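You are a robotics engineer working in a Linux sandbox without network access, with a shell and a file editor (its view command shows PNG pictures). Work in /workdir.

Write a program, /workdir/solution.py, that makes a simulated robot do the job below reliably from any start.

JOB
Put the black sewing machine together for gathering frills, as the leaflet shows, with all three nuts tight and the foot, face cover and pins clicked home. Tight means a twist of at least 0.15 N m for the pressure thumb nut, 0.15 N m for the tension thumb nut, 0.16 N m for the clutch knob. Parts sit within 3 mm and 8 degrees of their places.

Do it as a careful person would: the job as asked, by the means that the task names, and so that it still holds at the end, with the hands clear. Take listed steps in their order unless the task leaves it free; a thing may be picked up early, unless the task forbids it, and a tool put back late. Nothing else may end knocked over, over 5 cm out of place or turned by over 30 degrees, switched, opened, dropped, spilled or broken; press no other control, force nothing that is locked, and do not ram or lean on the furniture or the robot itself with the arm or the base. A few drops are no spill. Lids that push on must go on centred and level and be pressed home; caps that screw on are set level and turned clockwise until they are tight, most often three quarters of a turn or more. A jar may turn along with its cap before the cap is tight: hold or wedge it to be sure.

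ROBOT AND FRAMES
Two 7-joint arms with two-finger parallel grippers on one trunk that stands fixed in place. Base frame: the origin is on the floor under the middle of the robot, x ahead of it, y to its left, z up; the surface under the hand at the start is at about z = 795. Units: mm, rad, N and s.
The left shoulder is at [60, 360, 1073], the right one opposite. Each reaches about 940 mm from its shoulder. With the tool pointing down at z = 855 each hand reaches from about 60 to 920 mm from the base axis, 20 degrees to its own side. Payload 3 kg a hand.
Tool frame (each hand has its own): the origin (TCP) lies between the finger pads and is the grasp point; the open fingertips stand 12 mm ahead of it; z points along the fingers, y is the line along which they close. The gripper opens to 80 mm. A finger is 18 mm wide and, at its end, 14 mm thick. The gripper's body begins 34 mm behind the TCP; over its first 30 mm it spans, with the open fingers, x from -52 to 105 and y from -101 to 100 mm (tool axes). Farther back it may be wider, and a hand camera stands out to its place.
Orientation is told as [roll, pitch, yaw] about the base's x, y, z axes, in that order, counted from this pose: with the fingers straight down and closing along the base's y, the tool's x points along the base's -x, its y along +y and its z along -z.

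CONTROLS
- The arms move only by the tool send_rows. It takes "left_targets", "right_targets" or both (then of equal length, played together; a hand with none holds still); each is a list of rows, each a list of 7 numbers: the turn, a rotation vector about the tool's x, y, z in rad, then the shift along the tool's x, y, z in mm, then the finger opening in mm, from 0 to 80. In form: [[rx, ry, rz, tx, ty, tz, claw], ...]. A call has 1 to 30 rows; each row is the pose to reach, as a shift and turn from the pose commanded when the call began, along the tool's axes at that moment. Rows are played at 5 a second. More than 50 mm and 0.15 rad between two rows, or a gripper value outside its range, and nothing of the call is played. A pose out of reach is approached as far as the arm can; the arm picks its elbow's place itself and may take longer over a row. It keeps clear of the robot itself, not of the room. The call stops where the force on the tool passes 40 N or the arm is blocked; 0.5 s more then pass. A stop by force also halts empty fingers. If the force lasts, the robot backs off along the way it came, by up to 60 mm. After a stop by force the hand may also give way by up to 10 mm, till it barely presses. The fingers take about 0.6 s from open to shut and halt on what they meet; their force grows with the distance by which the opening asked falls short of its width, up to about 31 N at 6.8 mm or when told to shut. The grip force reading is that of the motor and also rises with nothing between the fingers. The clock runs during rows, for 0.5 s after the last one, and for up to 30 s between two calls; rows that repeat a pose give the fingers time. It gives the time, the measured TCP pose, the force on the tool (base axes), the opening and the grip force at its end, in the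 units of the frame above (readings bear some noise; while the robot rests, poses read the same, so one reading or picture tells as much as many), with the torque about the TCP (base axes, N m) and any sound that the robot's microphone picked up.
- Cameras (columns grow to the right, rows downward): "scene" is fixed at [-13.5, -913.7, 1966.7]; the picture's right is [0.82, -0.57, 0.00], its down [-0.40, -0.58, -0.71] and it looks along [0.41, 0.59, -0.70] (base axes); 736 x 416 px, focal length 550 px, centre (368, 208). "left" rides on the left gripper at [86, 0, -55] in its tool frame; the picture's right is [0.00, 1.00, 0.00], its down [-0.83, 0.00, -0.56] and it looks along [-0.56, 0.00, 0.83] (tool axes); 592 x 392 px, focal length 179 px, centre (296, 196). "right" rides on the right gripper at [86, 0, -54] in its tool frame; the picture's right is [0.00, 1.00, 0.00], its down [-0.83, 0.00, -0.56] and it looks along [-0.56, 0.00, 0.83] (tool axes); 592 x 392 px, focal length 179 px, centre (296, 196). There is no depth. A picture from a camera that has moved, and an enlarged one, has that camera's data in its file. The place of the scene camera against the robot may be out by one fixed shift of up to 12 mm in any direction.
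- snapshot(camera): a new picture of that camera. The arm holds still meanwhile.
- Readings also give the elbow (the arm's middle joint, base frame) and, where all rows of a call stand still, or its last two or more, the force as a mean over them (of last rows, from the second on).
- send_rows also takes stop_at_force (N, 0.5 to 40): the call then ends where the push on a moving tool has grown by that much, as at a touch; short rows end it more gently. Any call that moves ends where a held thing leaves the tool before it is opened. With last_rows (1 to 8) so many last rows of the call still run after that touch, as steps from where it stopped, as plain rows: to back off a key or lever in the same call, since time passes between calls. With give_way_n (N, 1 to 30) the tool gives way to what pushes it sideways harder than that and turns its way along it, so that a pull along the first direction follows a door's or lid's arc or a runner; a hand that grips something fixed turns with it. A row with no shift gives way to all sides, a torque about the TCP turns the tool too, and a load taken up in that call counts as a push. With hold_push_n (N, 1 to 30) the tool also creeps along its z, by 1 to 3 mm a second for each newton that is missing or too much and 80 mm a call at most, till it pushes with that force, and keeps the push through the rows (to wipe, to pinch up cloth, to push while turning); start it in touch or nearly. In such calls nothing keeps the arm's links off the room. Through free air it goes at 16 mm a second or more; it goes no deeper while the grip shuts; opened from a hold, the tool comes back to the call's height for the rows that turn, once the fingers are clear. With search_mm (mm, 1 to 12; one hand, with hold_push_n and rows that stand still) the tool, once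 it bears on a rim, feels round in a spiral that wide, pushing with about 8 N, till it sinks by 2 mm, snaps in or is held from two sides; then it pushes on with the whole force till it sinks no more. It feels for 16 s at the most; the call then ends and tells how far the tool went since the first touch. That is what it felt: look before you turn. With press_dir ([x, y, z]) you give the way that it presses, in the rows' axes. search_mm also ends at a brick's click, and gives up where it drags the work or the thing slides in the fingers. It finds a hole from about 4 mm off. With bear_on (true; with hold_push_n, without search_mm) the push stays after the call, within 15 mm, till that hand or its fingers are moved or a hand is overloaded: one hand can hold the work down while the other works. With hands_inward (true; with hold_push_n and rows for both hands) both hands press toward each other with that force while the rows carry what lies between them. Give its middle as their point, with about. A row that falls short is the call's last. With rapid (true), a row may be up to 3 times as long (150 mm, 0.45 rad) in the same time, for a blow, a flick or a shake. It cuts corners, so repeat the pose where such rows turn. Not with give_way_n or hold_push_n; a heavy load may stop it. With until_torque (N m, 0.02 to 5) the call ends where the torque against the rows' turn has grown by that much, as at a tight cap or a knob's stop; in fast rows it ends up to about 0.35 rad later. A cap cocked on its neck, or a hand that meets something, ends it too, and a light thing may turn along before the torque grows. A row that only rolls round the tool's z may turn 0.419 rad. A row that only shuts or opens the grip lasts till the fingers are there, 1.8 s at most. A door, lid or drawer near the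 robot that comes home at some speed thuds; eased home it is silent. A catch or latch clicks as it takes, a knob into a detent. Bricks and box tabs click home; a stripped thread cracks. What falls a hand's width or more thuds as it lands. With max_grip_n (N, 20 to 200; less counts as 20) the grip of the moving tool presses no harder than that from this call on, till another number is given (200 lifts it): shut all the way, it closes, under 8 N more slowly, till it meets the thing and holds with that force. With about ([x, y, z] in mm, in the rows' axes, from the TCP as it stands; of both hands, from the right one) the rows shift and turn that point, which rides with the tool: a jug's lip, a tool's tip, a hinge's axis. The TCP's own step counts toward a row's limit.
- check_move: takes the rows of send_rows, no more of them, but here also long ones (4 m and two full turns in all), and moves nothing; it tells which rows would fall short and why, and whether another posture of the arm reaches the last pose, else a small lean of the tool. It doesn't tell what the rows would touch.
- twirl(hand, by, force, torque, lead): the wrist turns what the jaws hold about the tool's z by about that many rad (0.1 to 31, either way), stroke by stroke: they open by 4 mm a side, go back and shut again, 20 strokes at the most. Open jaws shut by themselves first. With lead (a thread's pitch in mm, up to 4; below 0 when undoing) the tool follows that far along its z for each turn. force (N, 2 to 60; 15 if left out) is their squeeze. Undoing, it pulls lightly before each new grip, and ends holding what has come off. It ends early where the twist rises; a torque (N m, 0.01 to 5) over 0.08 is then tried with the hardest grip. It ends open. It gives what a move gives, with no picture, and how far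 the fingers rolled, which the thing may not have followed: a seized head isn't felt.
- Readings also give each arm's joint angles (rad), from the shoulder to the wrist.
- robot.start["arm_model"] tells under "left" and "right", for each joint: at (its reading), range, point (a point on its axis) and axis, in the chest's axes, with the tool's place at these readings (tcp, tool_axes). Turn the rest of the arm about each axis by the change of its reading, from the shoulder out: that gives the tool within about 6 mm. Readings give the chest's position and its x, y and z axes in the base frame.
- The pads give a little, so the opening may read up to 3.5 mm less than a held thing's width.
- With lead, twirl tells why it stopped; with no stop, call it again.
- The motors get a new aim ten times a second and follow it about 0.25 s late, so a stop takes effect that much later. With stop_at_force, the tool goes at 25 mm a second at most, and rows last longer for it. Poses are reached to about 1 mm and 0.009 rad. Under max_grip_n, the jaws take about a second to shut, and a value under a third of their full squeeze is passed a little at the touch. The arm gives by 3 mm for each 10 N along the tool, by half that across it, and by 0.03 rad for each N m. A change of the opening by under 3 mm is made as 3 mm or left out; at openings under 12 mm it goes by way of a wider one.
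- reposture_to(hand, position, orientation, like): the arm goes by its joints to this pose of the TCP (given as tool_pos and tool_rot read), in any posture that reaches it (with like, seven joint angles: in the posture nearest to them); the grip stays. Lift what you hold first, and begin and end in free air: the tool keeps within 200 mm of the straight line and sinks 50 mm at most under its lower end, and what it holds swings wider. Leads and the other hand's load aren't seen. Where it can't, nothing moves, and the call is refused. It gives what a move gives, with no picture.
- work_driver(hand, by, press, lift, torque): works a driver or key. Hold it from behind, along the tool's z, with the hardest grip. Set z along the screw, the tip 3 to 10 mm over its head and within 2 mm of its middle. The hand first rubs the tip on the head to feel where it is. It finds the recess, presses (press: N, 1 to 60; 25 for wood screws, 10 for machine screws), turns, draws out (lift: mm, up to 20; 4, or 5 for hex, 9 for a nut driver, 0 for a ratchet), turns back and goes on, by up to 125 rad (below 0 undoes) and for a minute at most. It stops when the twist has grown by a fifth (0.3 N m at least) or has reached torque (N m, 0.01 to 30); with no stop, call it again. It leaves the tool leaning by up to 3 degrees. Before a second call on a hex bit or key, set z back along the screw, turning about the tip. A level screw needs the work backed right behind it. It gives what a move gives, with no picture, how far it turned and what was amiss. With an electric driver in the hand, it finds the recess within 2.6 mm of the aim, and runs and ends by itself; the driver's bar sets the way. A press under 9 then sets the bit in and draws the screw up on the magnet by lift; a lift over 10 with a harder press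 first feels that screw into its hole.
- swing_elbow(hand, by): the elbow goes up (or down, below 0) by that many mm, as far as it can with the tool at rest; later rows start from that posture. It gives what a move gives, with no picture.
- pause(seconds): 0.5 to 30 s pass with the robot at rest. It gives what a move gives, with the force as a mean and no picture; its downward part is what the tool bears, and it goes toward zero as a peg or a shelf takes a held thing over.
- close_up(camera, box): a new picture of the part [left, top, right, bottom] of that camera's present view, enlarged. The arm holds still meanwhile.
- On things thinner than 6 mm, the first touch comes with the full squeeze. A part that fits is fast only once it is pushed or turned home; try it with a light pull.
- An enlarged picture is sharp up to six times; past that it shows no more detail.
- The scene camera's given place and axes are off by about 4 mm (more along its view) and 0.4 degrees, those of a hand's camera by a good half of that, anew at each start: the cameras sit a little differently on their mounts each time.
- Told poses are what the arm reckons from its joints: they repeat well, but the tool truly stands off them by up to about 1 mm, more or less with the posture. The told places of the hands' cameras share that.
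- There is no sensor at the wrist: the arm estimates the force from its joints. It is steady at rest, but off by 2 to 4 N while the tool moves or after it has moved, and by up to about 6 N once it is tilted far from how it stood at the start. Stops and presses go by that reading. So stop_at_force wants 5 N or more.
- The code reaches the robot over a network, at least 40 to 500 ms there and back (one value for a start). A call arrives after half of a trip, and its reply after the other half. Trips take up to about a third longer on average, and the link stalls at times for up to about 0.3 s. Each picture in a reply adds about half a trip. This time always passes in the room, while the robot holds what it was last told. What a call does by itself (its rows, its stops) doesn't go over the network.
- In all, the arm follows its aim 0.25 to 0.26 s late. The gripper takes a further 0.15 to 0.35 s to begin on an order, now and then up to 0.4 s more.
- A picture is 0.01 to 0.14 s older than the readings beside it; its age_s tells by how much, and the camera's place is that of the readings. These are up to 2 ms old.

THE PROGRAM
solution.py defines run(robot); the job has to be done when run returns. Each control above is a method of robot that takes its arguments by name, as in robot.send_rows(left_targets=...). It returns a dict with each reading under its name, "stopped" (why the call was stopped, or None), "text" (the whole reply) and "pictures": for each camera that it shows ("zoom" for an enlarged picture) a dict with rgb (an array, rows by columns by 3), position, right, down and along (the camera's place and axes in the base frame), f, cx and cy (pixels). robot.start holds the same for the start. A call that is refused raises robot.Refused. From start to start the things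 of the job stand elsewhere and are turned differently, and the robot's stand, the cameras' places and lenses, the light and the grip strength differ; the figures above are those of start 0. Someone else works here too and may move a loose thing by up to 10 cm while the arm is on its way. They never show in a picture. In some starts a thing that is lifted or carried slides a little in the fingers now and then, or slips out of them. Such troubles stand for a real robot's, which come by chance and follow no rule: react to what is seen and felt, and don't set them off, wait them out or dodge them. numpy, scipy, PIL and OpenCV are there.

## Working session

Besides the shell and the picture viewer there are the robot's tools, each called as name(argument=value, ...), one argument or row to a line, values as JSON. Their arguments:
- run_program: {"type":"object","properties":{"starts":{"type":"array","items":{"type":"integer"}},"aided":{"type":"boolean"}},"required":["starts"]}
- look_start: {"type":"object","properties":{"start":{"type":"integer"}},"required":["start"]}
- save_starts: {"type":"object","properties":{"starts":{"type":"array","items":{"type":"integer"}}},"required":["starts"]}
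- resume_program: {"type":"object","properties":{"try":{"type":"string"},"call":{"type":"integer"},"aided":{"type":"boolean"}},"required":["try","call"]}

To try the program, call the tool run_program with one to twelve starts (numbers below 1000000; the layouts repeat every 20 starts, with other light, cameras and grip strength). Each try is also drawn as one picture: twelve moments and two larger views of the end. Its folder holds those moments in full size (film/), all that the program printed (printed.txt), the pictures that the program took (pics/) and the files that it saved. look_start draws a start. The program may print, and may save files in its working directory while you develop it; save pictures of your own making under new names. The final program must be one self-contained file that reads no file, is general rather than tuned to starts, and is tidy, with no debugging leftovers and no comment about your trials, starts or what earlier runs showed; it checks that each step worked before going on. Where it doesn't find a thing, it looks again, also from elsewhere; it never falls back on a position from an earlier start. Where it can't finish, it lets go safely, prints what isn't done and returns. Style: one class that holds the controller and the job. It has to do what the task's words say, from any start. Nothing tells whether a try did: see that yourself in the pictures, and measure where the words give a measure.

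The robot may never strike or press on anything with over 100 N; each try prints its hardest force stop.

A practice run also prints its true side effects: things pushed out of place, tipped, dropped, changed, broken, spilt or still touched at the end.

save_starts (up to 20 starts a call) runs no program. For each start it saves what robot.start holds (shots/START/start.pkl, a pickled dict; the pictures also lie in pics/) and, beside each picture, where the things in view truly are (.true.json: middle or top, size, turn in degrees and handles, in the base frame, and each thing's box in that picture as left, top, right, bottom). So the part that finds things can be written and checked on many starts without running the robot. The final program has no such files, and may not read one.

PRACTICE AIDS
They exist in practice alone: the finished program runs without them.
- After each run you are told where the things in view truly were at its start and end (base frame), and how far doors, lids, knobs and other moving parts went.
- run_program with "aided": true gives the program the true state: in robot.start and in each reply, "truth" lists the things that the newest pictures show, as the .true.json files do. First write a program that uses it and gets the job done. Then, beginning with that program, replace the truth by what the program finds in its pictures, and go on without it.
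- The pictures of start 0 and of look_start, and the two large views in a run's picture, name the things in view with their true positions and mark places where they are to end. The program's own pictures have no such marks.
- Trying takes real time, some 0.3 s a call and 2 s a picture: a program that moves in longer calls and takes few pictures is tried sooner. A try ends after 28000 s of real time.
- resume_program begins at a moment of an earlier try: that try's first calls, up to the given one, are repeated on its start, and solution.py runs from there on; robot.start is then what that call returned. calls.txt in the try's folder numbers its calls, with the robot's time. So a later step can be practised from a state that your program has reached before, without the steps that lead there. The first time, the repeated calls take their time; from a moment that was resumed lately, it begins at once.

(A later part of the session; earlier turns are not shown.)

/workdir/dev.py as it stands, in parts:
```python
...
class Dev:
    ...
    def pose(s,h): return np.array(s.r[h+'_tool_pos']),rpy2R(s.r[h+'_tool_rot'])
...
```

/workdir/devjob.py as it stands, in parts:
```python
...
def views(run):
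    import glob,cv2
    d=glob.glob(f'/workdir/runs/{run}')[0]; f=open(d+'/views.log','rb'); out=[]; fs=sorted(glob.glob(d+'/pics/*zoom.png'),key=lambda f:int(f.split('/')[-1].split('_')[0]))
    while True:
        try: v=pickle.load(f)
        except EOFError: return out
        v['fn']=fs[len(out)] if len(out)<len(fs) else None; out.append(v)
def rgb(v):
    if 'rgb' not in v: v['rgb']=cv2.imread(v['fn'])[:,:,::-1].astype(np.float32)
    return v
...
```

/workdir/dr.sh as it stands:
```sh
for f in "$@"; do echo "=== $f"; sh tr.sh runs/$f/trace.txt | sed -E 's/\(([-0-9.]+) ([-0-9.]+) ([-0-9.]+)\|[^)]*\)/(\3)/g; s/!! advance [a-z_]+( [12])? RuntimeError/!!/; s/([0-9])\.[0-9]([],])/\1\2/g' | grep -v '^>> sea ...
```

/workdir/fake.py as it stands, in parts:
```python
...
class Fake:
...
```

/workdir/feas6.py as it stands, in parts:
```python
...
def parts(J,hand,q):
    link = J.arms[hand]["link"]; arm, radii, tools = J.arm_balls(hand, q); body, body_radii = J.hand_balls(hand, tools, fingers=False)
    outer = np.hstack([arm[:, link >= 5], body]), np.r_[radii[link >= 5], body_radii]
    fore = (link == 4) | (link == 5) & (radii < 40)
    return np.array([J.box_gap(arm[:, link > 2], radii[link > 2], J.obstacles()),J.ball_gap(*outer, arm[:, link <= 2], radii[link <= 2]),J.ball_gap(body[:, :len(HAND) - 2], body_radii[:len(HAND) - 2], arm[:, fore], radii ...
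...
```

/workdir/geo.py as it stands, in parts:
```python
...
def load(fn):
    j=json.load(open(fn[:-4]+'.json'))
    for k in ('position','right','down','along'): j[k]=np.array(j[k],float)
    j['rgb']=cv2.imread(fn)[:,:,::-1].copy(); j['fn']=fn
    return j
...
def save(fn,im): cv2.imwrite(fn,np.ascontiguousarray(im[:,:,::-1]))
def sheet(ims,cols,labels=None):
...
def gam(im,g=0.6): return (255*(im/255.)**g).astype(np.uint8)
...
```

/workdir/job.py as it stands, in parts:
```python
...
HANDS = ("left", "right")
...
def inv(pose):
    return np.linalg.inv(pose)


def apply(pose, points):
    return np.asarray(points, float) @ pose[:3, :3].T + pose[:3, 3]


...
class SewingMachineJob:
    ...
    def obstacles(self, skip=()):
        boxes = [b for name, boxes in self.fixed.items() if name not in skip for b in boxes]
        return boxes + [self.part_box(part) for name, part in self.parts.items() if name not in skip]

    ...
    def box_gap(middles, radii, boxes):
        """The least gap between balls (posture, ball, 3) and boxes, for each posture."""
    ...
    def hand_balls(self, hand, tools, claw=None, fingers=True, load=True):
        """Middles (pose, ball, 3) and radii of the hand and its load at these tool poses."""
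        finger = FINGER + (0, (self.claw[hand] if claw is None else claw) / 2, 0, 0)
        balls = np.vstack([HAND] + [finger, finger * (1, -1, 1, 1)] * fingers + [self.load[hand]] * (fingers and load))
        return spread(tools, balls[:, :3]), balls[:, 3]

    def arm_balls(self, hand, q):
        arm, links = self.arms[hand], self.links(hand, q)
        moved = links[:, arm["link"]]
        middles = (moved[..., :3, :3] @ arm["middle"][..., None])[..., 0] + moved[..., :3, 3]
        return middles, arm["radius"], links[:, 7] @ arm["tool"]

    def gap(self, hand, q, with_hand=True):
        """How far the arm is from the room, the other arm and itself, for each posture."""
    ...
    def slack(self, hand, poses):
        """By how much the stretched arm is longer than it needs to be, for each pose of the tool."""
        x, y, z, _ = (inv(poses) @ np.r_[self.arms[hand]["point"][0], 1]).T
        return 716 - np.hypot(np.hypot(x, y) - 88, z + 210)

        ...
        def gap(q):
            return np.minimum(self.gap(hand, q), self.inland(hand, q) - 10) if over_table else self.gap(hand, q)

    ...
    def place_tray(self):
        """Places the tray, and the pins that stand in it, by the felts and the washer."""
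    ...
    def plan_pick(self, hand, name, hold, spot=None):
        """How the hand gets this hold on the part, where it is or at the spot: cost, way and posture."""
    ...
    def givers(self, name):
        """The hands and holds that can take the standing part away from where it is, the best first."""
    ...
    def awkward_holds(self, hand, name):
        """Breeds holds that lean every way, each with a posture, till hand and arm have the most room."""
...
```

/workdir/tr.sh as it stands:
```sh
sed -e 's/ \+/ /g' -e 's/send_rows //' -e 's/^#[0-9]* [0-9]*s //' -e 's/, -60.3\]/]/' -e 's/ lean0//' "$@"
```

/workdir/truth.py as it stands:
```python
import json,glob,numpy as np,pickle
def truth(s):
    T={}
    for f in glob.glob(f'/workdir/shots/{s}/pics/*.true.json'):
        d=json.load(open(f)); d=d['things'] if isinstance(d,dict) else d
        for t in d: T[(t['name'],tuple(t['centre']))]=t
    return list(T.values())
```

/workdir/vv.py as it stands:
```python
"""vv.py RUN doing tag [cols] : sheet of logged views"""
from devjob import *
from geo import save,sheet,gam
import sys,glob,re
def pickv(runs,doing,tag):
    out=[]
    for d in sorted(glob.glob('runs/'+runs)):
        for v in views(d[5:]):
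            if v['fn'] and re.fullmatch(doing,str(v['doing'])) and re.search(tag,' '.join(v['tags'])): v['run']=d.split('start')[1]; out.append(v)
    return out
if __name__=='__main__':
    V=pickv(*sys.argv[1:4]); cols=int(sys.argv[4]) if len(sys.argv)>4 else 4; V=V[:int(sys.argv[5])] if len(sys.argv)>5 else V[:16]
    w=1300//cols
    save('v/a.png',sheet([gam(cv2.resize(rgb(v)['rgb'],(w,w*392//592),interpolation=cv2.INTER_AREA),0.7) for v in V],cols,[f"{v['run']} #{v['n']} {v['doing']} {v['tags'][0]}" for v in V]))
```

```bash
cd /workdir; for s in 230 224; do echo == $s; sh tr.sh runs/025_start$s/trace.txt | grep -n -B2 -A12 'does not get tight' | cut -c1-900 | head -40; done; for s in 236 222; do echo == $s; sh tr.sh runs/025_start$s/trace.txt | grep -E 'pressure_nut|cover' | cut -c1-700; done
```

```text
== 230
32-pick pressure_nut l [-185.7, -64.4] [0.97 2.3 0d] [0.76 0.9 38d] o 23.7
33-fit pressure_nut l stop(0.7 -0.6 7.9|1 -1 1) T12.5(0.6 0.2 6.7|-1 1 1) T12.5(0.3 -0.3 4.9|-0 1 0) T12.5(1.1 -0.4 4.6|0 0 1) T12.5(0.7 0.4 3.6|0 -0 1) T10.6(2.1 1.0 4.3|0 1 0) T4.2(1.0 0.7 5.4|-1 0 1) U(stop roll -0.00 M -0.05>-0.06) T-15.7(0.4 0.0 6.2|-0 0 -0)
34:!! advance pressure_nut RuntimeError it does not get tight
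35-!! advance pressure_nut RuntimeError it slipped out of the fingers
36->> search pressure_nut [0.2, 73.8, 255.8]
37->> found lying pressure_nut [35.9, -379.2] 0.47
38-pick pressure_nut r lean42 [35.9, -379.2] [0.75 20.4 31d] o 37.6
39-!! advance pressure_nut RuntimeError it has been moved
40-!! advance pressure_nut RuntimeError no arm can take it to its seat
41->> search pressure_nut [24.1, -362.6]
42->> found lying pressure_nut [-106.9, -515.1] 0.48
43-pick pressure_nut r lean30 [-106.9, -515.1] o 37.6
44-!! advance pressure_nut RuntimeError it is not where it was
45->> search pressure_nut [-106.9, -515.1]
46->> found lying pressure_nut [12.5, -336.5] 0.48
== 224
22-pick tension_nut r [-170.7, -75.1] [0.61 0.4 13d] [0.73 0.3 39d] o 26.1
23-fit tension_nut r stop(0.5 -0.1 7.2|0 -3 -0) T12.5(0.2 0.0 5.8|-0 -1 -0) T12.5(-0.1 0.0 4.4|0 -3 -1) T12.5(0.1 -0.0 3.8|1 -3 -1) T5.9(3.5 -0.2 8.1|-1 -3 -1) U(stop roll 0.01 M -0.11>-0.07) T-15.5(0.2 -0.1 10.3|-1 -3 -2)
24:!! advance tension_nut RuntimeError it does not get tight
25-!! advance tension_nut RuntimeError it slipped out of the fingers
26->> search tension_nut [-80.1, 72.8, 118.2]
27->> found lying tension_nut [249.8, -97.8] 0.42
28-!! advance tension_nut RuntimeError no arm can take it to its seat
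29->> search tension_nut [249.8, -97.8]
30->> found lying tension_nut [26.7, -261.6] 0.5
31-!! advance tension_nut RuntimeError no arm can take it to its seat
32->> search tension_nut [26.7, -261.6]
33->> found lying tension_nut [-60.8, -560.1] 0.55
34-pick tension_nut r lean30 [-60.8, -560.1] [0.56 19.5 0d] o 40.0
35-!! advance tension_nut RuntimeError it has been moved
36-!! advance tension_nut RuntimeError no arm can take it to its seat
== 236
pick cover l [-68.6, 467.8] [0.52 0.8 1d] [0.84 0.4 39d] o 17.0
fit cover l stop(0.2 -0.9 9.9|1 2 4) S3(-0.0 -4.9 6.2|-2 3 4) stop(-0.0 -4.9 6.2|-1 2 3) S5(-0.9 -4.8 6.3|1 2 3) stop(-0.6 -4.8 6.2|0 2 3) stop(0.5 -1.8 9.4|0 3 4) S3(-0.3 -5.0 5.9|-1 3 5) stop(-0.3 -5.0 5.9|-1 2 3) P(0.0 -5.9 4.7|-4 10 24) P(0.6 -5.9 2.6|-2 11 29) P(0.6 -6.0 2.6|-3 11 30) P(0.7 -6.2 2.5|-3 11 30)
!! advance cover RuntimeError it did not click home
put cover [-146.2, 414.7] [0.71 3.2 0d]
pick cover l [-146.2, 414.7] [0.56 0.4 0d] [0.84 0.6 39d] o 17.0
fit cover l free(0.4 -0.1 0.2|2 4 9) P(0.9 0.1 -2.7|-1 10 26)snap free(-0.4 0.2 29.1|-1 3 2)
pick pressure_nut l [-89.9, 274.7] [0.74 0.5 0d] [0.76 0.7 40d] o 23.8
fit pressure_nut l stop(0.5 0.3 9.8|2 -0 0) S3(0.5 0.3 9.8|2 -1 0) stop(0.5 0.3 9.8|2 -1 0) S5(0.6 0.3 9.7|2 -1 1) stop(0.6 0.3 9.7|2 -1 0) stop(0.4 0.2 9.8|-0 4 2) S3(0.4 0.2 9.8|2 0 2) stop(0.4 0.2 9.8|2 -0 2) stop(0.2 0.4 9.9|2 -2 1) S3(0.3 0.3 9.9|2 -2 1) stop(0.3 0.3 9.9|2 -2 1) stop(-0.3 0.3 10.2|6 -2 1) S3(-0.2 0.3 10.1|1 -1 3) stop(-0.2 0.3 10.1|2 -2 2) stop(1.3 0.0 17.6|1 -1 1) S3(0.5 0.3 9.9|0 -1 0) stop(0.5 0.3 9.9|1 -1 0)
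!! advance pressure_nut RuntimeError it does not go in
!! advance pressure_nut RuntimeError it slipped out of the fingers
>> search pressure_nut [-199.7, -59.9, -48.0]
>> found pressure_nut [-199.6, -59.7] 0.9
pick pressure_nut l [-199.6, -59.7] [0.94 0.5 0d] [0.67 0.3 40d] o 23.5
fit pressure_nut l free(-0.5 0.4 6.8|-3 1 6) T12.5(-0.3 0.3 4.6|1 -0 1) T12.5(-0.9 0.2 2.7|1 -0 1) T12.5(0.1 0.2 0.3|1 -1 2) T0.4(-0.3 0.0 -0.6|1 0 0) U(stop roll -0.00 M -0.07>-0.00) free(-0.1 -0.2 37.0|1 1 1)
== 222
pick cover l [-67.1, 326.3] [0.62 0.7 0d] [0.84 0.2 37d] o 17.0
fit cover l free(0.4 -0.3 -0.3|7 1 9) P(1.0 -0.4 -1.6|4 7 26)snap free(-0.2 -0.6 30.2|0 1 3)
pick pressure_nut l [-241.7, 140.5] [0.59 0.2 18d] [0.64 0.4 38d] o 29.0
!! advance pressure_nut RuntimeError it slipped out of the fingers
>> search pressure_nut [-241.9, 140.6, -2.2]
>> found pressure_nut [-237.3, 145.0] 0.79
pick pressure_nut l [-237.3, 145.0] [0.93 0.6 0d] [0.87 0.7 38d] o 23.7
fit pressure_nut l stop(0.1 -0.0 10.2|-1 2 1) S3(0.2 -0.0 10.1|-1 2 2) stop(0.2 -0.0 10.1|-1 2 1) S5(0.3 -0.1 10.1|-1 3 1) stop(0.3 -0.1 10.1|-1 2 2) stop(0.6 -0.7 17.9|-1 1 -0) S3(0.1 -0.1 10.3|-2 -1 1) stop(0.1 -0.1 10.3|-2 -1 1) stop(0.3 1.2 17.9|-2 -2 1) S3(-0.1 0.1 10.3|-1 -1 2) stop(-0.1 0.1 10.3|-1 -1 1) stop(-2.4 -0.7 19.4|-1 1 1) S3(-0.0 0.0 10.2|-2 2 3) stop(-0.0 0.0 10.2|-1 2 1) stop(1.0 -0.3 18.3|-1 -1 2) S3(0.1 0.1 10.4|-3 -1 3) stop(0.1 0.1 10.4|-2 -0 2)
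!! advance pressure_nut RuntimeError it does not go in
put pressure_nut [-175.9, -259.4] [0.96 0.3 0d]
pick pressure_nut l [-175.9, -259.4] [0.96 0.4 0d] [0.69 0.4 38d] o 23.5
fit pressure_nut l free(0.0 0.0 6.5|-2 1 7) T12.5(0.3 0.3 4.8|-1 1 1) T12.5(0.1 0.3 2.8|-3 3 1) T12.5(0.4 0.3 0.7|-0 1 1) T0.2(0.8 0.4 0.7|0 2 2) U(stop roll -0.05 M -0.24>-0.20) free(0.6 -0.0 37.6|-1 2 1)
```

```bash
cd /workdir && cat lg2.py; cat > tw.py <<'E'
import pickle,sys,glob,numpy as np
np.set_printoptions(precision=2,suppress=True,linewidth=200)
def log(d):
    f=open(d+'/log.pkl','rb'); out=[]
    while True:
        try: out.append(pickle.load(f))
        except EOFError: return out
if __name__=='__main__':
  for d in sorted(glob.glob('runs/'+sys.argv[1])):
    L=log(d); print(d)
    for i,(n,name,kw,r) in enumerate(L):
        if name=='twirl':
            h=kw['hand']
            if L[i-1][1]!='twirl': p=L[i-1][3]; print('  pre',np.array(p[h+'_tool_pos']),np.array(p[h+'_tool_rot']),np.array(p[h+'_joint angles']),p[h+'_opening'])
            print('  ',n,h[0],np.array(r[h+'_tool_pos']),np.array(r[h+'_tool_rot']),np.array(r[h+'_joint angles']),r[h+'_opening'],r['time'],str(r['stopped'])[:60])
E
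python tw.py '025_start230'; python tw.py 025_start224
```

```text
from job import *
import pickle,sys,glob
d=glob.glob('runs/'+sys.argv[1])[0]; M=pickle.load(open(d+'/map.pkl','rb'))['machine']; a,b=int(sys.argv[2]),int(sys.argv[3]); f=open(d+'/log.pkl','rb')
while True:
    try: n,name,kw,r=pickle.load(f)
    except EOFError: break
    if a<=n<=b and name!='close_up':
        h=kw.get('hand') or ('left' if 'left_targets' in kw else 'right')
        print(n,r['time'],name[:5],h[0],len(kw.get(h+'_targets',[])),apply(inv(M),r[h+'_tool_pos']).round(1).tolist(),'F',r[h+'_ft_force'],'o',r[h+'_opening'],r[h+'_gripper_force'],(r['stopped'] or '').replace('the force on the tool ','')[:60],r.get('heard',''),*[f'{k[:6]}={v}' for k,v in kw.items() if k in('stop_at_force','hold_push_n','search_mm')])
runs/025_start230
  pre [369.5 142.8 918. ] [ 1.55 -1.05 -1.55] [ 1.18  0.53  0.18  2.16 -1.83  1.54 -3.08] 25.8
   455 r [370.5 142.7 917.6] [-1.58  1.11  1.57] [ 0.76  0.63  0.62  2.17 -1.99  1.75 -0.07] 40.8 782.1 None
   456 r [371.9 143.  917.8] [-1.61  1.18  1.53] [ 0.83  0.62  0.56  2.16 -1.96  1.74 -0.12] 40.8 835.5 None
   457 r [373.1 142.9 917.2] [-1.65  1.34  1.49] [ 1.1   0.56  0.27  2.15 -1.86  1.61 -0.24] 40.8 887.7 None
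   458 r [373.1 142.8 917.1] [ 1.64  1.29 -1.51] [ 1.13  0.56  0.24  2.15 -1.84  1.6  -0.74] 40.0 902.3 the twist at the wrist rose to the torque asked for
  pre [ 440.   143.7 1044.2] [ 0.    0.   -1.57] [ 1.35 -0.43 -0.79  2.46 -0.35  1.02 -0.77] 23.7
   512 l [ 440.   144.7 1043.3] [ 0.01 -0.   -1.52] [ 0.93 -0.33 -0.4   2.48 -0.16  0.97 -0.88] 37.9 1041.2 None
   513 l [ 439.7  144.2 1041.6] [ 0.01  0.   -1.47] [ 0.87 -0.32 -0.34  2.48 -0.13  0.97 -0.85] 37.8 1094.8 None
   514 l [ 440.1  144.2 1040.7] [-0.01  0.    1.73] [ 1.53 -0.53 -0.95  2.46 -0.5   1.06 -3.64] 37.8 1139.3 None
   515 l [ 439.7  145.  1039.9] [-0.01 -0.    1.81] [ 1.4  -0.45 -0.84  2.47 -0.41  1.02 -3.64] 37.8 1200.1 None
   516 l [ 441.1  145.3 1040.4] [-0.01 -0.    1.2 ] [ 2.2  -1.61 -1.12  2.35 -1.29  1.91 -3.64] 37.9 1264.5 None
   517 l [ 440.   144.9 1041.5] [ 0.01 -0.   -2.  ] [ 1.57 -0.56 -0.99  2.45 -0.53  1.07 -1.07] 37.8 1313.4 the twist at the wrist rose to the torque asked for
  pre [ 440.   144.9 1041.5] [ 0.01 -0.   -2.  ] [ 1.57 -0.56 -0.99  2.45 -0.53  1.07 -1.07] 23.7
   520 l [ 440.1  145.2 1042.9] [-0.   -0.    1.15] [ 0.32 -0.31  0.19  2.48  0.07  0.97  1.61] 37.8 1390.4 None
runs/025_start224
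  pre [568.9  42.8 918.5] [ 1.58 -1.05 -1.59] [ 0.72  0.54  0.18  2.15 -2.24  1.35 -3.04] 26.1
   398 r [570.3  43.1 918.1] [-1.57  1.17  1.56] [ 0.69  0.54  0.2   2.15 -2.24  1.35 -0.03] 41.2 758.5 None
   399 r [571.7  43.1 917.7] [-1.6   1.23  1.53] [ 0.58  0.56  0.32  2.15 -2.28  1.41 -0.12] 40.6 812.1 None
   400 r [572.3  43.3 917.9] [-1.59  1.37  1.52] [ 0.79  0.54  0.1   2.13 -2.19  1.33 -0.21] 40.9 864.3 None
   401 r [568.   43.  921.2] [-1.82  1.51  1.3 ] [ 0.57  0.56  0.34  2.15 -2.27  1.43 -0.41] 40.3 919.0 the twist at the wrist rose to the torque asked for
  pre [568.   43.  921.2] [-1.78  1.51  1.33] [ 0.57  0.56  0.34  2.15 -2.27  1.42 -0.4 ] 25.2
   404 r [565.8  43.  918.1] [ 1.64 -1.35 -1.66] [ 1.07  0.55 -0.18  2.13 -2.13  1.24 -3.26] 39.4 991.8 None
```

```bash
cd /workdir && for s in 231 220 223 235; do echo == $s; sh tr.sh runs/025_start$s/trace.txt | sed -E 's/!! advance [a-z_]+( [12])? RuntimeError/!!/' | grep -v '^>> search' | cut -c1-250 > /tmp/t$s.txt; done; head -16 /tmp/t231.txt; echo; head -14 /tmp/t220.txt; echo; head -24 /tmp/t223.txt; echo; grep -A22 'pick pin 2' /tmp/t235.txt | head -32; grep -B1 -A3 -E 'plate|cover' /tmp/t235.txt | head -40; grep -A3 case runs/025_start225/trace.txt | head -12 | cut -c1-200
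```

```text
== 231
== 220
== 223
== 235
survey [540.9 270.3 800.2] missing [] low {}
pick case l lean20 [-209.8, 54.8] [0.60 0.5 29d] [0.56 0.1 54d] o 29.8
fit case l stop(-0.1 0.3 2.8|-1 -1 0) free(0.3 0.1 29.0|-1 -1 -0)
pick bobbin l lean15 [-56.1, 356.8] [0.76 0.3 17d] [0.90 0.5 50d] o 18.2
fit bobbin l
!! it slipped out of the fingers
>> found lying bobbin [396.8, 397.5] 0.6
!! no arm can take it to its seat
>> found lying bobbin [397.1, 397.5] 0.6
!! no arm can take it to its seat
>> found lying bobbin [237.6, -107.6] 0.43
!! no arm can take it to its seat
>> found lying bobbin [-237.6, -171.0] 0.44
pick bobbin r lean30 [-237.6, -171.0] o 32.5
!! it is not where it was
>> found lying bobbin [-237.6, -168.8] 0.47

survey [539. 69.8 800.7] missing [] low {}
pick case l lean20 [-218.7, 296.5] [0.46 0.4 19d] [0.48 0.4 54d] o 29.0
>> doubted case UNDONE
fit case l stop(-0.3 0.6 0.0|-1 -1 2) free(-0.5 0.1 28.5|-2 -1 1)
pick case l lean20 [0.5, 138.8, 0.0] [0.41 19.7 40d] o 43.6
!! it has been moved
pick case l lean20 [2.0, 158.4, 0.0] [0.51 4.7 27d] o 43.6
!! it is not where it was
>> found case [0.3, 139.8, 0.0] 0.45
pick case l lean20 [0.3, 139.8, 0.0] [0.41 18.9 41d] o 43.6
!! it has been moved
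pick case l lean20 [1.8, 158.7, 0.0] [0.44 5.0 34d] [0.44 9.7 55d] o 43.6
!! it is not quite where it seemed to be
!! no arm can take it to its seat

survey [639.9 -79. 800.5] missing [] low {}
make_room bobbin
make_room reel 2
pick reel 2 r lean30 [185.1, -25.7] [0.91 1.4 29d] [0.51 1.8 55d] o 31.2
put reel 2 [-200.5, -107.5] [0.89 2.0 29d]
pick case l lean20 [0.1, 476.3] [0.64 0.7 19d] [0.65 0.9 52d] o 29.6
fit case l free(-0.0 -0.6 -0.6|-1 1 6) free(-0.8 -0.3 28.4|3 1 -2)
!! no arm can take it to its seat
>> found bobbin [148.3, 86.0] 0.96
!! no arm can take it to its seat
>> found lying bobbin [397.3, 396.6] 0.6
!! no arm can take it to its seat
>> found lying bobbin [397.2, 396.5] 0.59
!! no arm can take it to its seat
>> found lying bobbin [414.7, 396.9] 0.49
!! no arm can take it to its seat
>> found lying bobbin [-174.3, 101.9] 0.59
!! no arm can take it to its seat
>> found lying bobbin [-174.3, 101.9] 0.58
pick bobbin l lean79 [-174.3, 101.9] [0.75 13.4 0d] o 25.5
!! it has been moved
pick bobbin l lean42 [-169.9, 114.5] [0.92 17.6 32d] o 32.7
!! it has been moved
pick bobbin l lean42 [-153.9, 107.3] [0.84 6.0 32d] o 32.7

pick pin 2 l [19.2, 291.6, -51.1] [0.67 0.9 0d] o 5.2
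fit pin 2 l
!! it slipped out of the fingers
>> found lying pin [422.1, 391.5] 0.58
!! no arm can take it to its seat
>> found lying pin [422.1, 391.2] 0.58
!! no arm can take it to its seat
>> found lying pin [409.0, 391.3] 0.46
!! no arm can take it to its seat
>> found lying pin [240.6, -226.5] 0.43
!! no arm can take it to its seat
>> found lying pin [205.0, -587.0] 0.44
!! no arm can take it to its seat
>> found lying pin [204.7, -587.0] 0.44
!! no arm can take it to its seat
>> found lying pin [240.5, -226.6] 0.43
!! no arm can take it to its seat
>> found lying pin [408.8, 391.8] 0.46
!! no arm can take it to its seat
>> found lying pin [430.5, 398.3] 0.56
!! no arm can take it to its seat
>> found lying pin [256.1, -152.2] 0.56
!! no arm can take it to its seat
 REFUSED reposture_to it found no way there; nothing left [-1.09 -0.09 0.98 2.68 2.18 0.08 -1.32] [-0.95 -0.78 0.66 2.52 0.87 1.22 -0.82]
pick plate l [-154.0, 332.4] [0.88 0.7 7d] o 20.7
!! it is not where it was
>> found plate [-196.0, 258.2] 0.95
pick plate r [-196.0, 258.2] [0.91 1.0 24d] o 21.0
!! the right hand fell short
pick plate r [-195.8, 259.2] [0.90 1.0 1d] o 21.0
!! the right hand fell short
pick plate r lean18 [-196.2, 258.3] [0.68 0.2 17d] [0.85 0.9 49d] o 7.0
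put plate [223.8, -60.5] [0.86 1.8 16d]
pick plate l lean15 [223.8, -60.5] [0.89 0.9 18d] [0.75 0.4 51d] o 7.1
fit plate l stop(-0.3 0.2 0.8|0 0 1) free(-0.1 0.6 26.4|1 -1 1)
pick foot r lean15 [-129.8, 182.7] [0.78 0.6 16d] [0.74 0.4 46d] o 13.4
put foot [-76.7, 39.3, 0.0] [0.85 0.9 36d]
pick foot l lean58 [-76.7, 39.3, 0.0] o 13.0
fit foot l free(-5.8 -0.4 -0.0|-2 -1 -1) free(-44.9 0.4 0.1|2 2 1) free(-70.1 -0.5 22.6|1 1 -0) stop(-11.9 -0.6 -1.4|0 1 1) P(-7.6 -0.6 -0.6|-27 5 9)snap free(-32.3 0.1 -1.0|-0 3 0) free(-70.9 -0.1 21.0|0 3 0)
pick cover l [223.3, 150.6] [0.90 0.8 0d] [0.84 0.3 39d] o 16.9
fit cover l stop(0.1 -1.6 3.5|-2 0 1) P(0.3 -1.4 2.3|-6 6 28) P(0.4 -1.6 2.2|-6 4 31) P(0.6 -1.8 2.2|-6 5 29) P(0.6 -2.0 2.1|-6 5 29)
!! it did not click home
put cover [224.7, -59.5] [0.90 0.4 0d]
pick cover l [224.7, -59.5] [0.92 0.3 0d] [0.80 0.4 39d] o 16.9
fit cover l stop(0.1 -0.8 3.8|-2 -1 2) P(0.3 -1.0 1.9|-2 4 26)snap free(-0.2 -0.7 29.4|-0 -0 1)
pick disc 1 l [-33.1, 377.8, -44.1] [0.73 1.0 0d] [0.65 0.7 41d] o 25.3
put disc 1 [-174.8, -184.2] [0.75 0.9 14d]
pick disc 1 r [-174.8, -184.2] [0.79 0.7 7d] [0.70 0.5 40d] o 25.2
#91 155s pick case l lean20 [105.9, 473.9, -60.3] [0.88 0.8 19d] o 44.1
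#91 155s !! advance case RuntimeError it is not where it was
#91 155s >> search case [105.9, 473.1, -60.3]
#99 160s >> found case [38.6, 547.5, -60.3] 0.75
#112 182s pick case l lean20 [38.6, 547.5, -60.3] [0.65 1.2 27d] [0.40 0.4 54d] o 29.3
#124 199s    fit case l stop(-0.5 0.4 -0.6|-1 0 2) free(-0.4 -0.1 28.3|-1 -0 2)
#138 219s pick bobbin l lean15 [-167.5, 479.6, -60.3] [0.84 0.5 17d] [0.94 0.4 50d] o 18.0
#146 230s    fit bobbin l stop(0.8 -0.2 1.7|-0 -1 2) free(-0.0 0.1 31.4|-0 -2 1)
#162 257s pick plate l lean31 [215.5, 62.2, -60.3] [0.81 0.4 39d] [0.54 0.1 61d] o 6.7
```

```bash
cd /workdir && grep -n -B2 -A1 'slipped' runs/025_start231/trace.txt runs/025_start235/trace.txt runs/025_start230/trace.txt runs/025_start236/trace.txt | cut -c1-170
```

```text
runs/025_start231/trace.txt-4-#126 252s pick bobbin l lean15 [-56.1, 356.8, -60.3] [0.76 0.3 17d] [0.90 0.5 50d] o 18.2
runs/025_start231/trace.txt-5-#133 264s    fit bobbin l
runs/025_start231/trace.txt:6:#133 264s !! advance bobbin RuntimeError it slipped out of the fingers
runs/025_start231/trace.txt-7-#133 264s >> search bobbin [1.2, 137.5, 14.8]
--
runs/025_start235/trace.txt-57-#845 2164s pick pin 2 l lean0 [19.2, 291.6, -51.1] [0.67 0.9 0d] o 5.2
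runs/025_start235/trace.txt-58-#847 2168s    fit pin 2 l
runs/025_start235/trace.txt:59:#847 2168s !! advance pin 2 RuntimeError it slipped out of the fingers
runs/025_start235/trace.txt-60-#847 2168s >> search pin 2 [65.4, 160.3, 138.6]
--
runs/025_start230/trace.txt-1-#82 130s survey [440.4  70.8 798.9] missing [] low {}
runs/025_start230/trace.txt-2-#96 165s pick case l lean20 [209.1, 284.6, -60.3] [0.74 2.3 19d] [0.56 1.3 53d] o 33.9
runs/025_start230/trace.txt:3:#96 165s !! advance case RuntimeError it slipped out of the fingers
runs/025_start230/trace.txt-4-#96 165s >> search case [209.3, 284.3, 17.6]
--
runs/025_start230/trace.txt-33-#521 1392s    fit pressure_nut l stop(0.7 -0.6 7.9|1 -1 1) T12.5(0.6 0.2 6.7|-1 1 1) T12.5(0.3 -0.3 4.9|-0 1 0) T12.5(1.1 -0.4 4.6|0 0 1) T
runs/025_start230/trace.txt-34-#521 1392s !! advance pressure_nut RuntimeError it does not get tight
runs/025_start230/trace.txt:35:#523 1399s !! advance pressure_nut RuntimeError it slipped out of the fingers
runs/025_start230/trace.txt-36-#523 1399s >> search pressure_nut [0.2, 73.8, 255.8]
--
runs/025_start236/trace.txt-29-#514 1109s    fit pressure_nut l stop(0.5 0.3 9.8|2 -0 0) S3(0.5 0.3 9.8|2 -1 0) stop(0.5 0.3 9.8|2 -1 0) S5(0.6 0.3 9.7|2 -1 1) stop(0.6 0
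runs/025_start236/trace.txt-30-#514 1109s !! advance pressure_nut RuntimeError it does not go in
runs/025_start236/trace.txt:31:#522 1122s !! advance pressure_nut RuntimeError it slipped out of the fingers
runs/025_start236/trace.txt-32-#522 1122s >> search pressure_nut [-199.7, -59.9, -48.0]
```

```bash
cd /workdir && python lg2.py 025_start231 124 134; echo; python lg2.py 025_start235 842 850; echo; python lg2.py 025_start236 515 523; cat > /tmp/ov.py <<'E'
import sys; sys.path.append('/workdir')
from vv import *
run,a=sys.argv[1],int(sys.argv[2]); n=int(sys.argv[3]) if len(sys.argv)>3 else 9
V=[v for v in views(run) if v['n']>a and v['fn'] and v['tags'][0]=='look_over' and v['span']>200][:n]
save('v/a.png',sheet([gam(cv2.resize(rgb(v)['rgb'],(433,287),interpolation=cv2.INTER_AREA),0.8) for v in V],3,[f"#{v['n']} {apply(inv(v['machine']),v['point'])[:2].round()}" for v in V]))
E
cp /tmp/ov.py ov.py; python ov.py 025_start235 847 9
```

```text
124 248.3 send_ l 2 [-61.0, 358.0, -41.6] F [0.0, 0.6, -2.1] o 18.2 39.8  
125 249.7 send_ l 3 [-61.1, 358.2, -31.7] F [-0.9, -0.6, -3.0] o 18.2 40.1   stop_a=22
126 251.7 send_ l 5 [-61.3, 357.0, 38.4] F [-0.1, 0.2, -1.3] o 18.2 40.1  
127 254.1 repos l 0 [-38.0, 275.9, 30.0] F [-2.4, 1.1, -2.2] o 18.2 40.5  
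128 256.1 repos l 0 [-67.8, 237.9, 85.2] F [0.2, -0.7, 1.0] o 18.2 40.2  
129 257.6 repos l 0 [-89.6, 258.0, 120.9] F [-0.2, -0.8, 0.6] o 18.2 39.8  
130 259.4 repos l 0 [-51.5, 218.0, 46.3] F [-1.1, -1.5, 1.5] o 18.2 40.4  
131 260.9 repos l 0 [-15.0, 164.6, 29.9] F [-1.5, 0.2, 0.2] o 18.2 40.2  
132 262.6 repos l 0 [-0.2, 140.5, 32.5] F [-0.4, 0.4, -0.8] o 0.0 30.3 stopped (left hand): the held thing left the tool; the comma 
133 264.3 send_ l 2 [-0.2, 140.6, 32.5] F [-0.5, 0.3, -0.7] o 23.0 0.0  
134 267.2 repos l 0 [-49.4, 223.4, 330.1] F [-0.9, -0.5, 0.7] o 23.0 0.1  

842 2158.7 send_ l 1 [19.2, 292.7, 5.6] F [-0.6, 1.8, -0.9] o 19.2 0.2  
843 2160.4 send_ l 2 [19.3, 292.6, 5.6] F [-0.2, 1.6, -0.9] o 5.2 38.9  
844 2161.9 send_ l 3 [19.2, 292.6, 15.5] F [-0.7, 1.3, 0.4] o 5.2 39.4   stop_a=22
845 2163.8 send_ l 5 [18.8, 291.8, 87.2] F [-0.2, 0.3, -0.2] o 5.2 38.8  
846 2166.3 repos l 0 [65.0, 159.5, 195.3] F [0.7, -1.3, 1.3] o 0.0 29.9 stopped (left hand): the held thing left the tool; the comma thud
847 2168.0 send_ l 2 [65.5, 161.7, 193.9] F [0.7, 0.0, 0.4] o 9.9 0.0  
848 2171.7 repos l 0 [110.2, 204.8, 290.0] F [-0.8, 1.6, -0.1] o 9.9 0.1  

515 1110.4 send_ l 3 [0.0, 74.9, 274.3] F [0.9, -1.3, 0.4] o 23.5 35.1   stop_a=25
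516 1112.1 repos l 0 [0.0, 75.0, 323.2] F [0.2, -0.6, 0.7] o 23.5 35.1  
517 1113.8 repos l 0 [-120.6, -35.9, 147.9] F [0.8, -1.3, 0.6] o 23.5 35.0  
518 1115.2 repos l 0 [-200.0, -59.4, 35.0] F [1.0, -0.8, 1.1] o 23.5 34.9  
519 1116.8 send_ l 4 [-200.1, -59.3, -9.4] F [2.2, 0.3, 0.8] o 23.5 34.7  
520 1117.8 send_ l 1 [-199.9, -59.5, -10.5] F [1.6, 0.2, 0.3] o 23.5 35.7  
521 1120.1 send_ l 8 [-199.9, -59.4, -32.5] F [1.7, -0.7, 3.9] o 0.0 27.1 stopped in row 8 (left hand): the held thing left the tool;   stop_a=8
522 1121.7 send_ l 2 [-200.1, -59.4, -32.5] F [1.5, -1.0, 1.6] o 28.9 0.0  
523 1125.3 send_ l 9 [-200.3, -59.1, 35.3] F [1.5, -0.6, 1.2] o 28.9 0.0   stop_a=25
```

View /workdir/v/a.png

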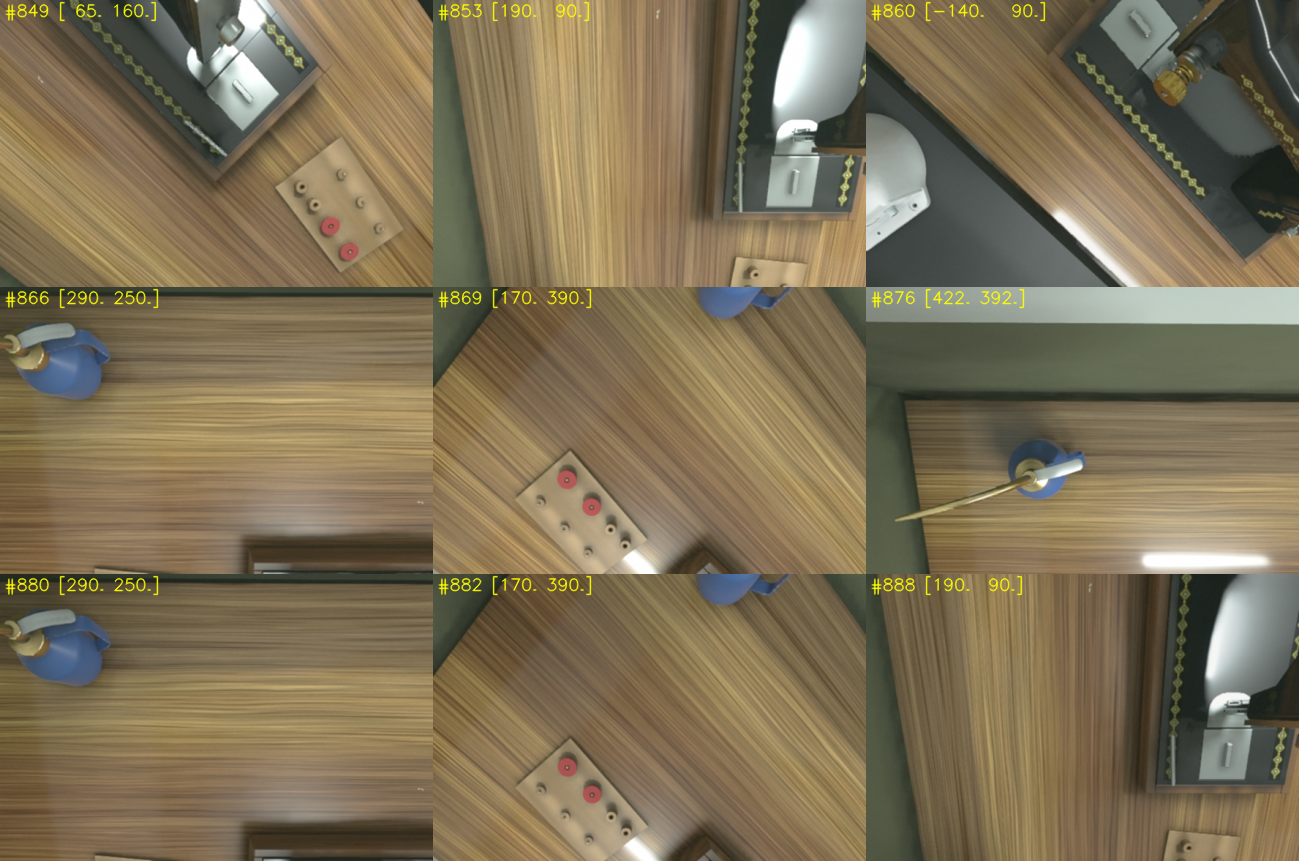

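```bash
cd /workdir && cat t_plan.py; cat > t_b3.py <<'E'
from fake import *
import time
F=Fake(3); J=F.J; J.__dict__.update(pickle.load(open('runs/025_start223/map.pkl','rb'))); J.place_tray()
for n,p in J.parts.items(): print(n,apply(inv(J.machine),p['pose'][:3,3]).round(),end='; ')
print()
for k in range(3):
    t=time.time(); G=J.givers('bobbin'); print([(round(c,1),h,hold[:3,2].round(2).tolist(),hold[:3,3].round(1).tolist()) for c,h,hold in G[:4]],time.time()-t)
E
python t_b3.py; python vv.py 025_start223 'None' 'look_over' 4 40 ; python - <<'E'
import sys; sys.path.append('/workdir')
from vv import *
V=[v for v in views('025_start223') if v['fn'] and v['tags'][0]=='look_over' and np.linalg.norm(apply(inv(v['machine']),v['point'])[:2]-(148,86))<50][:4]
save('v/a.png',sheet([gam(rgb(v)['rgb'],0.8) for v in V],2,[f"#{v['n']}" for v in V]))
E
```

```text
"""Offline planning test on all layouts."""
from devjob import *
from fake import Fake
from truth import truth
import glob,sys
NM={'bobbin case':'case','wound bobbin':'bobbin','bobbin cover plate':'plate','gathering foot':'foot','face cover':'cover','tension disc':'disc','short spring':'short_spring','tension thumb nut':'tension_nut','long spring':'long_spring','pressure thumb nut':'pressure_nut','spoked hand wheel':'wheel','clutch washer':'washer','spool felt':'felt','cotton reel':'reel'}
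M=pickle.load(open('M.pkl','rb')); M[8]=(489.5,420.8,0); M[9]=(440,-30,0)
def world(k,cls=SewingMachineJob):
    F=Fake(k); J=cls(F); J.doubt=dict(left=0,right=0)
    for h in HANDS: J.now=F.set(h,PARK,0)
    maps=[f for f in sorted(glob.glob('runs/*/map.pkl')) if '022_' not in f and int(f.split('start')[1].split('/')[0])%20==k]
    if maps: J.__dict__.update(pickle.load(open(maps[-1],'rb'))); J.set_furniture()
    else:
        J.machine=shift(M[k][0],M[k][1],800.3); J.set_furniture(); p=J.machine@shift(190,-400,TABLE)
        J.fixed['leaflet']=[box((0, 40), (-216, 216), (0, 308), p @ LEAFLET_SLOPE),box((130, 300), (-216, 216), (0, 200), p)]
        for t in truth(k):
            kind=NM[t['name']]; P=shift(*t['centre'][:2],t['foot_top_z'][0])@turn(Z,t['yaw'])
            if kind=='foot': P=P@turn(Z,90)@shift(8.3,0,0)
            J.note(dict(kind=kind,pose=P,score=1))
    J.place_tray(); return J
def plan(J,n):
    p=J.plan_standing(n)
    if not p: raise RuntimeError('no plan')
    return p
if __name__=='__main__':
  for k in map(int,sys.argv[1:]):
    J=world(k); out=[]; t=time.time()
    def lean(hold): return '%d'%np.degrees(np.arccos(-hold[2,2]))
    for n in STEPS:
        if n in J.parts and J.troublesome(n):
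            with J.supposing(**{m:None for m in J.parts}): tk=J.takers(n)
            g=J.givers(n); r=J.plan_relay(n,NAMES[n],tk,g)
            out.append(f'[{n} '+(f'{r[0][0]}{lean(r[1])} {g[0][0]:.0f}]' if r else 'STUCK]'))
            if r: J.parts[n]=r[2]
    out.append(f'({time.time()-t:.0f}s)')
    for n in STEPS:
        if n in J.parts:
          try:
            h,hold,spot=plan(J,n); s=h[0]+(lean(hold)+'/%.0f'%J.plan_pick(h,n,hold)[0] if spot is not None else '')
            if spot is not None:
                J.parts[n]=spot; h,hold,sp2=plan(J,n); s+='>'+h[0]+('!!' if sp2 is not None else '')
            c=J.plan_fit(h,n,hold)[0]; p=J.plan_pick(h,n,hold)[0]
            out.append(f"{n[:4]}:{s}{p:.0f}+{c:.0f}") if '>' in s and n!='washer' or max(c,p)>7 else 0
          except RuntimeError as e: out.append(f'**{n}: {e}**')
        J.done.append(n); J.parts[n]=dict(kind=NAMES[n],pose=J.machine@STEPS[n]['seat'],score=9)
    print(k,J.machine[:2,3].round(),' '.join(out),round(time.time()-t),flush=True)
tension_nut [-170. -280.  -60.]; knob [ -38. -258.  -60.]; long_spring [-194.  -13.  -60.]; short_spring [-121. -246.  -60.]; foot [-172.  116.  -60.]; wheel [-126. -443.  -60.]; reel 1 [  26. -421.  -60.]; plate [-150.  304.  -60.]; pressure_nut [-178.  229.  -60.]; cover [-78. 477. -60.]; felt 1 [175. 391. -44.]; disc 1 [102. 356. -44.]; washer [ 87. 303. -44.]; disc 2 [118. 408. -44.]; case [  0. 476. -60.]; felt 2 [160. 339. -44.]; bobbin [148.  85. -60.]; reel 2 [185. -26. -60.]; pin 1 [148. 295. -51.]; pin 2 [137. 261. -51.]; 
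[(np.float64(20.0), 'left', [0.02, -0.38, -0.92], [-0.3, 4.6, 18.5])] 8.404877662658691
[(np.float64(20.1), 'left', [0.02, -0.38, -0.92], [-0.2, 4.6, 18.5])] 8.448570966720581
[] 8.076388597488403
```

View /workdir/v/a.png

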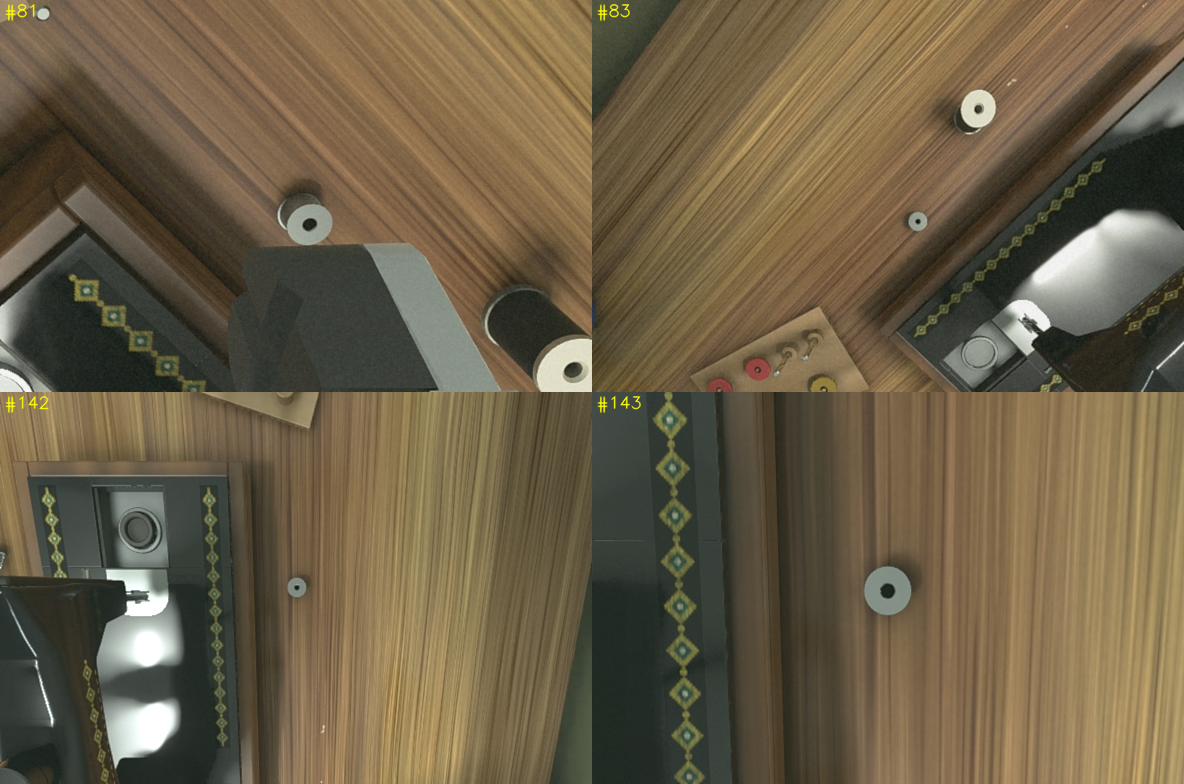

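```bash
cd /workdir && cat > t_b3.py <<'E'
from fake import *
import time
np.set_printoptions(precision=2,suppress=True,linewidth=200)
F=Fake(3); J=F.J; J.__dict__.update(pickle.load(open('runs/025_start223/map.pkl','rb'))); J.place_tray(); J.parts.pop('reel 2')
name='bobbin'; pose=J.parts[name]['pose']
for hand in HANDS:
  for k in range(3):
    n=len(J.found[hand]); H=J.awkward_holds(hand,name)
    for hold,q in zip(H,J.found[hand][n:]):
        T=(pose@hold)[None]; low,high=J.arms[hand]['limits']; arm,radii,_=J.arm_balls(hand,q); link=J.arms[hand]['link']
        g=[J.box_gap(arm[:,[i]],radii[[i]],J.obstacles())[0] for i in range(len(link)) if link[i]>3]
        print(hand,T[0,:3,2],T[0,:3,1],'body',J.box_gap(*J.hand_balls(hand,T,fingers=False),J.obstacles()),'gap',J.gap(hand,q,False),'slack',J.slack(hand,T),'lim',np.minimum(q-low,high-q).min().round(2),q,np.round(g),round(J.plan_pick(hand,name,hold)[0],1))
E
python t_b3.py
```

```text
left [ 0.03 -0.38 -0.92] [-0.8  -0.56  0.2 ] body [1.12] gap [3.26] slack [19.85] lim 0.12 [-0.08  1.5   0.98  0.93 -0.78  0.9  -3.52] [179. 221. 193. 129.  90.  58.  71.  34.   3.  91.  97.] inf
left [ 0.02 -0.38 -0.92] [-0.81 -0.55  0.21] body [1.24] gap [3.25] slack [18.86] lim 0.11 [-0.08  1.5   0.99  0.92 -0.79  0.91 -3.53] [179. 221. 192. 129.  90.  57.  71.  34.   3.  92.  99.] 17.0
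left [ 0.03 -0.38 -0.92] [-0.81 -0.55  0.2 ] body [0.98] gap [2.97] slack [19.12] lim 0.11 [-0.08  1.5   0.98  0.92 -0.78  0.91 -3.54] [179. 222. 192. 129.  89.  57.  71.  34.   3.  92.  98.] inf
left [ 0.02 -0.38 -0.92] [-0.82 -0.54  0.2 ] body [0.95] gap [3.34] slack [18.3] lim 0.09 [-0.08  1.5   0.99  0.91 -0.78  0.92 -3.56] [179. 222. 192. 129.  89.  57.  71.  34.   3.  93. 100.] inf
left [ 0.02 -0.38 -0.92] [-0.82 -0.53  0.21] body [1.08] gap [3.33] slack [17.24] lim 0.08 [-0.08  1.51  1.    0.9  -0.79  0.93 -3.57] [180. 221. 192. 128.  89.  57.  72.  35.   3.  94. 101.] inf
left [ 0.03 -0.38 -0.92] [-0.81 -0.55  0.21] body [1.06] gap [3.57] slack [19.17] lim 0.11 [-0.08  1.5   0.99  0.92 -0.79  0.91 -3.54] [178. 221. 193. 129.  90.  58.  71.  35.   4.  92.  99.] inf
left [ 0.02 -0.38 -0.92] [-0.82 -0.53  0.21] body [1.15] gap [3.09] slack [17.34] lim 0.09 [-0.08  1.51  1.    0.9  -0.79  0.93 -3.56] [180. 221. 192. 128.  89.  57.  71.  34.   3.  94. 100.] inf
left [ 0.02 -0.38 -0.92] [-0.82 -0.54  0.21] body [1.12] gap [3.51] slack [18.42] lim 0.1 [-0.08  1.5   0.99  0.91 -0.78  0.92 -3.55] [179. 222. 192. 129.  89.  57.  72.  35.   4.  93. 100.] inf
left [ 0.02 -0.38 -0.92] [-0.82 -0.54  0.21] body [1.16] gap [3.23] slack [17.42] lim 0.09 [-0.08  1.51  1.    0.9  -0.8   0.93 -3.56] [180. 221. 192. 128.  89.  57.  72.  35.   3.  93. 100.] inf
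left [ 0.02 -0.38 -0.92] [-0.82 -0.54  0.2 ] body [1.01] gap [3.21] slack [18.29] lim 0.1 [-0.08  1.51  0.99  0.91 -0.79  0.92 -3.55] [179. 222. 192. 129.  89.  57.  71.  34.   3.  93.  99.] inf
left [ 0.03 -0.38 -0.92] [-0.8  -0.56  0.21] body [0.97] gap [3.39] slack [20.05] lim 0.13 [-0.09  1.5   0.98  0.93 -0.78  0.9  -3.52] [178. 221. 193. 130.  90.  58.  71.  34.   3.  91.  97.] inf
left [ 0.02 -0.38 -0.92] [-0.81 -0.54  0.21] body [1.26] gap [3.02] slack [18.15] lim 0.1 [-0.08  1.5   0.99  0.91 -0.78  0.92 -3.55] [180. 222. 192. 128.  89.  57.  71.  34.   3.  93.  99.] 17.1
```

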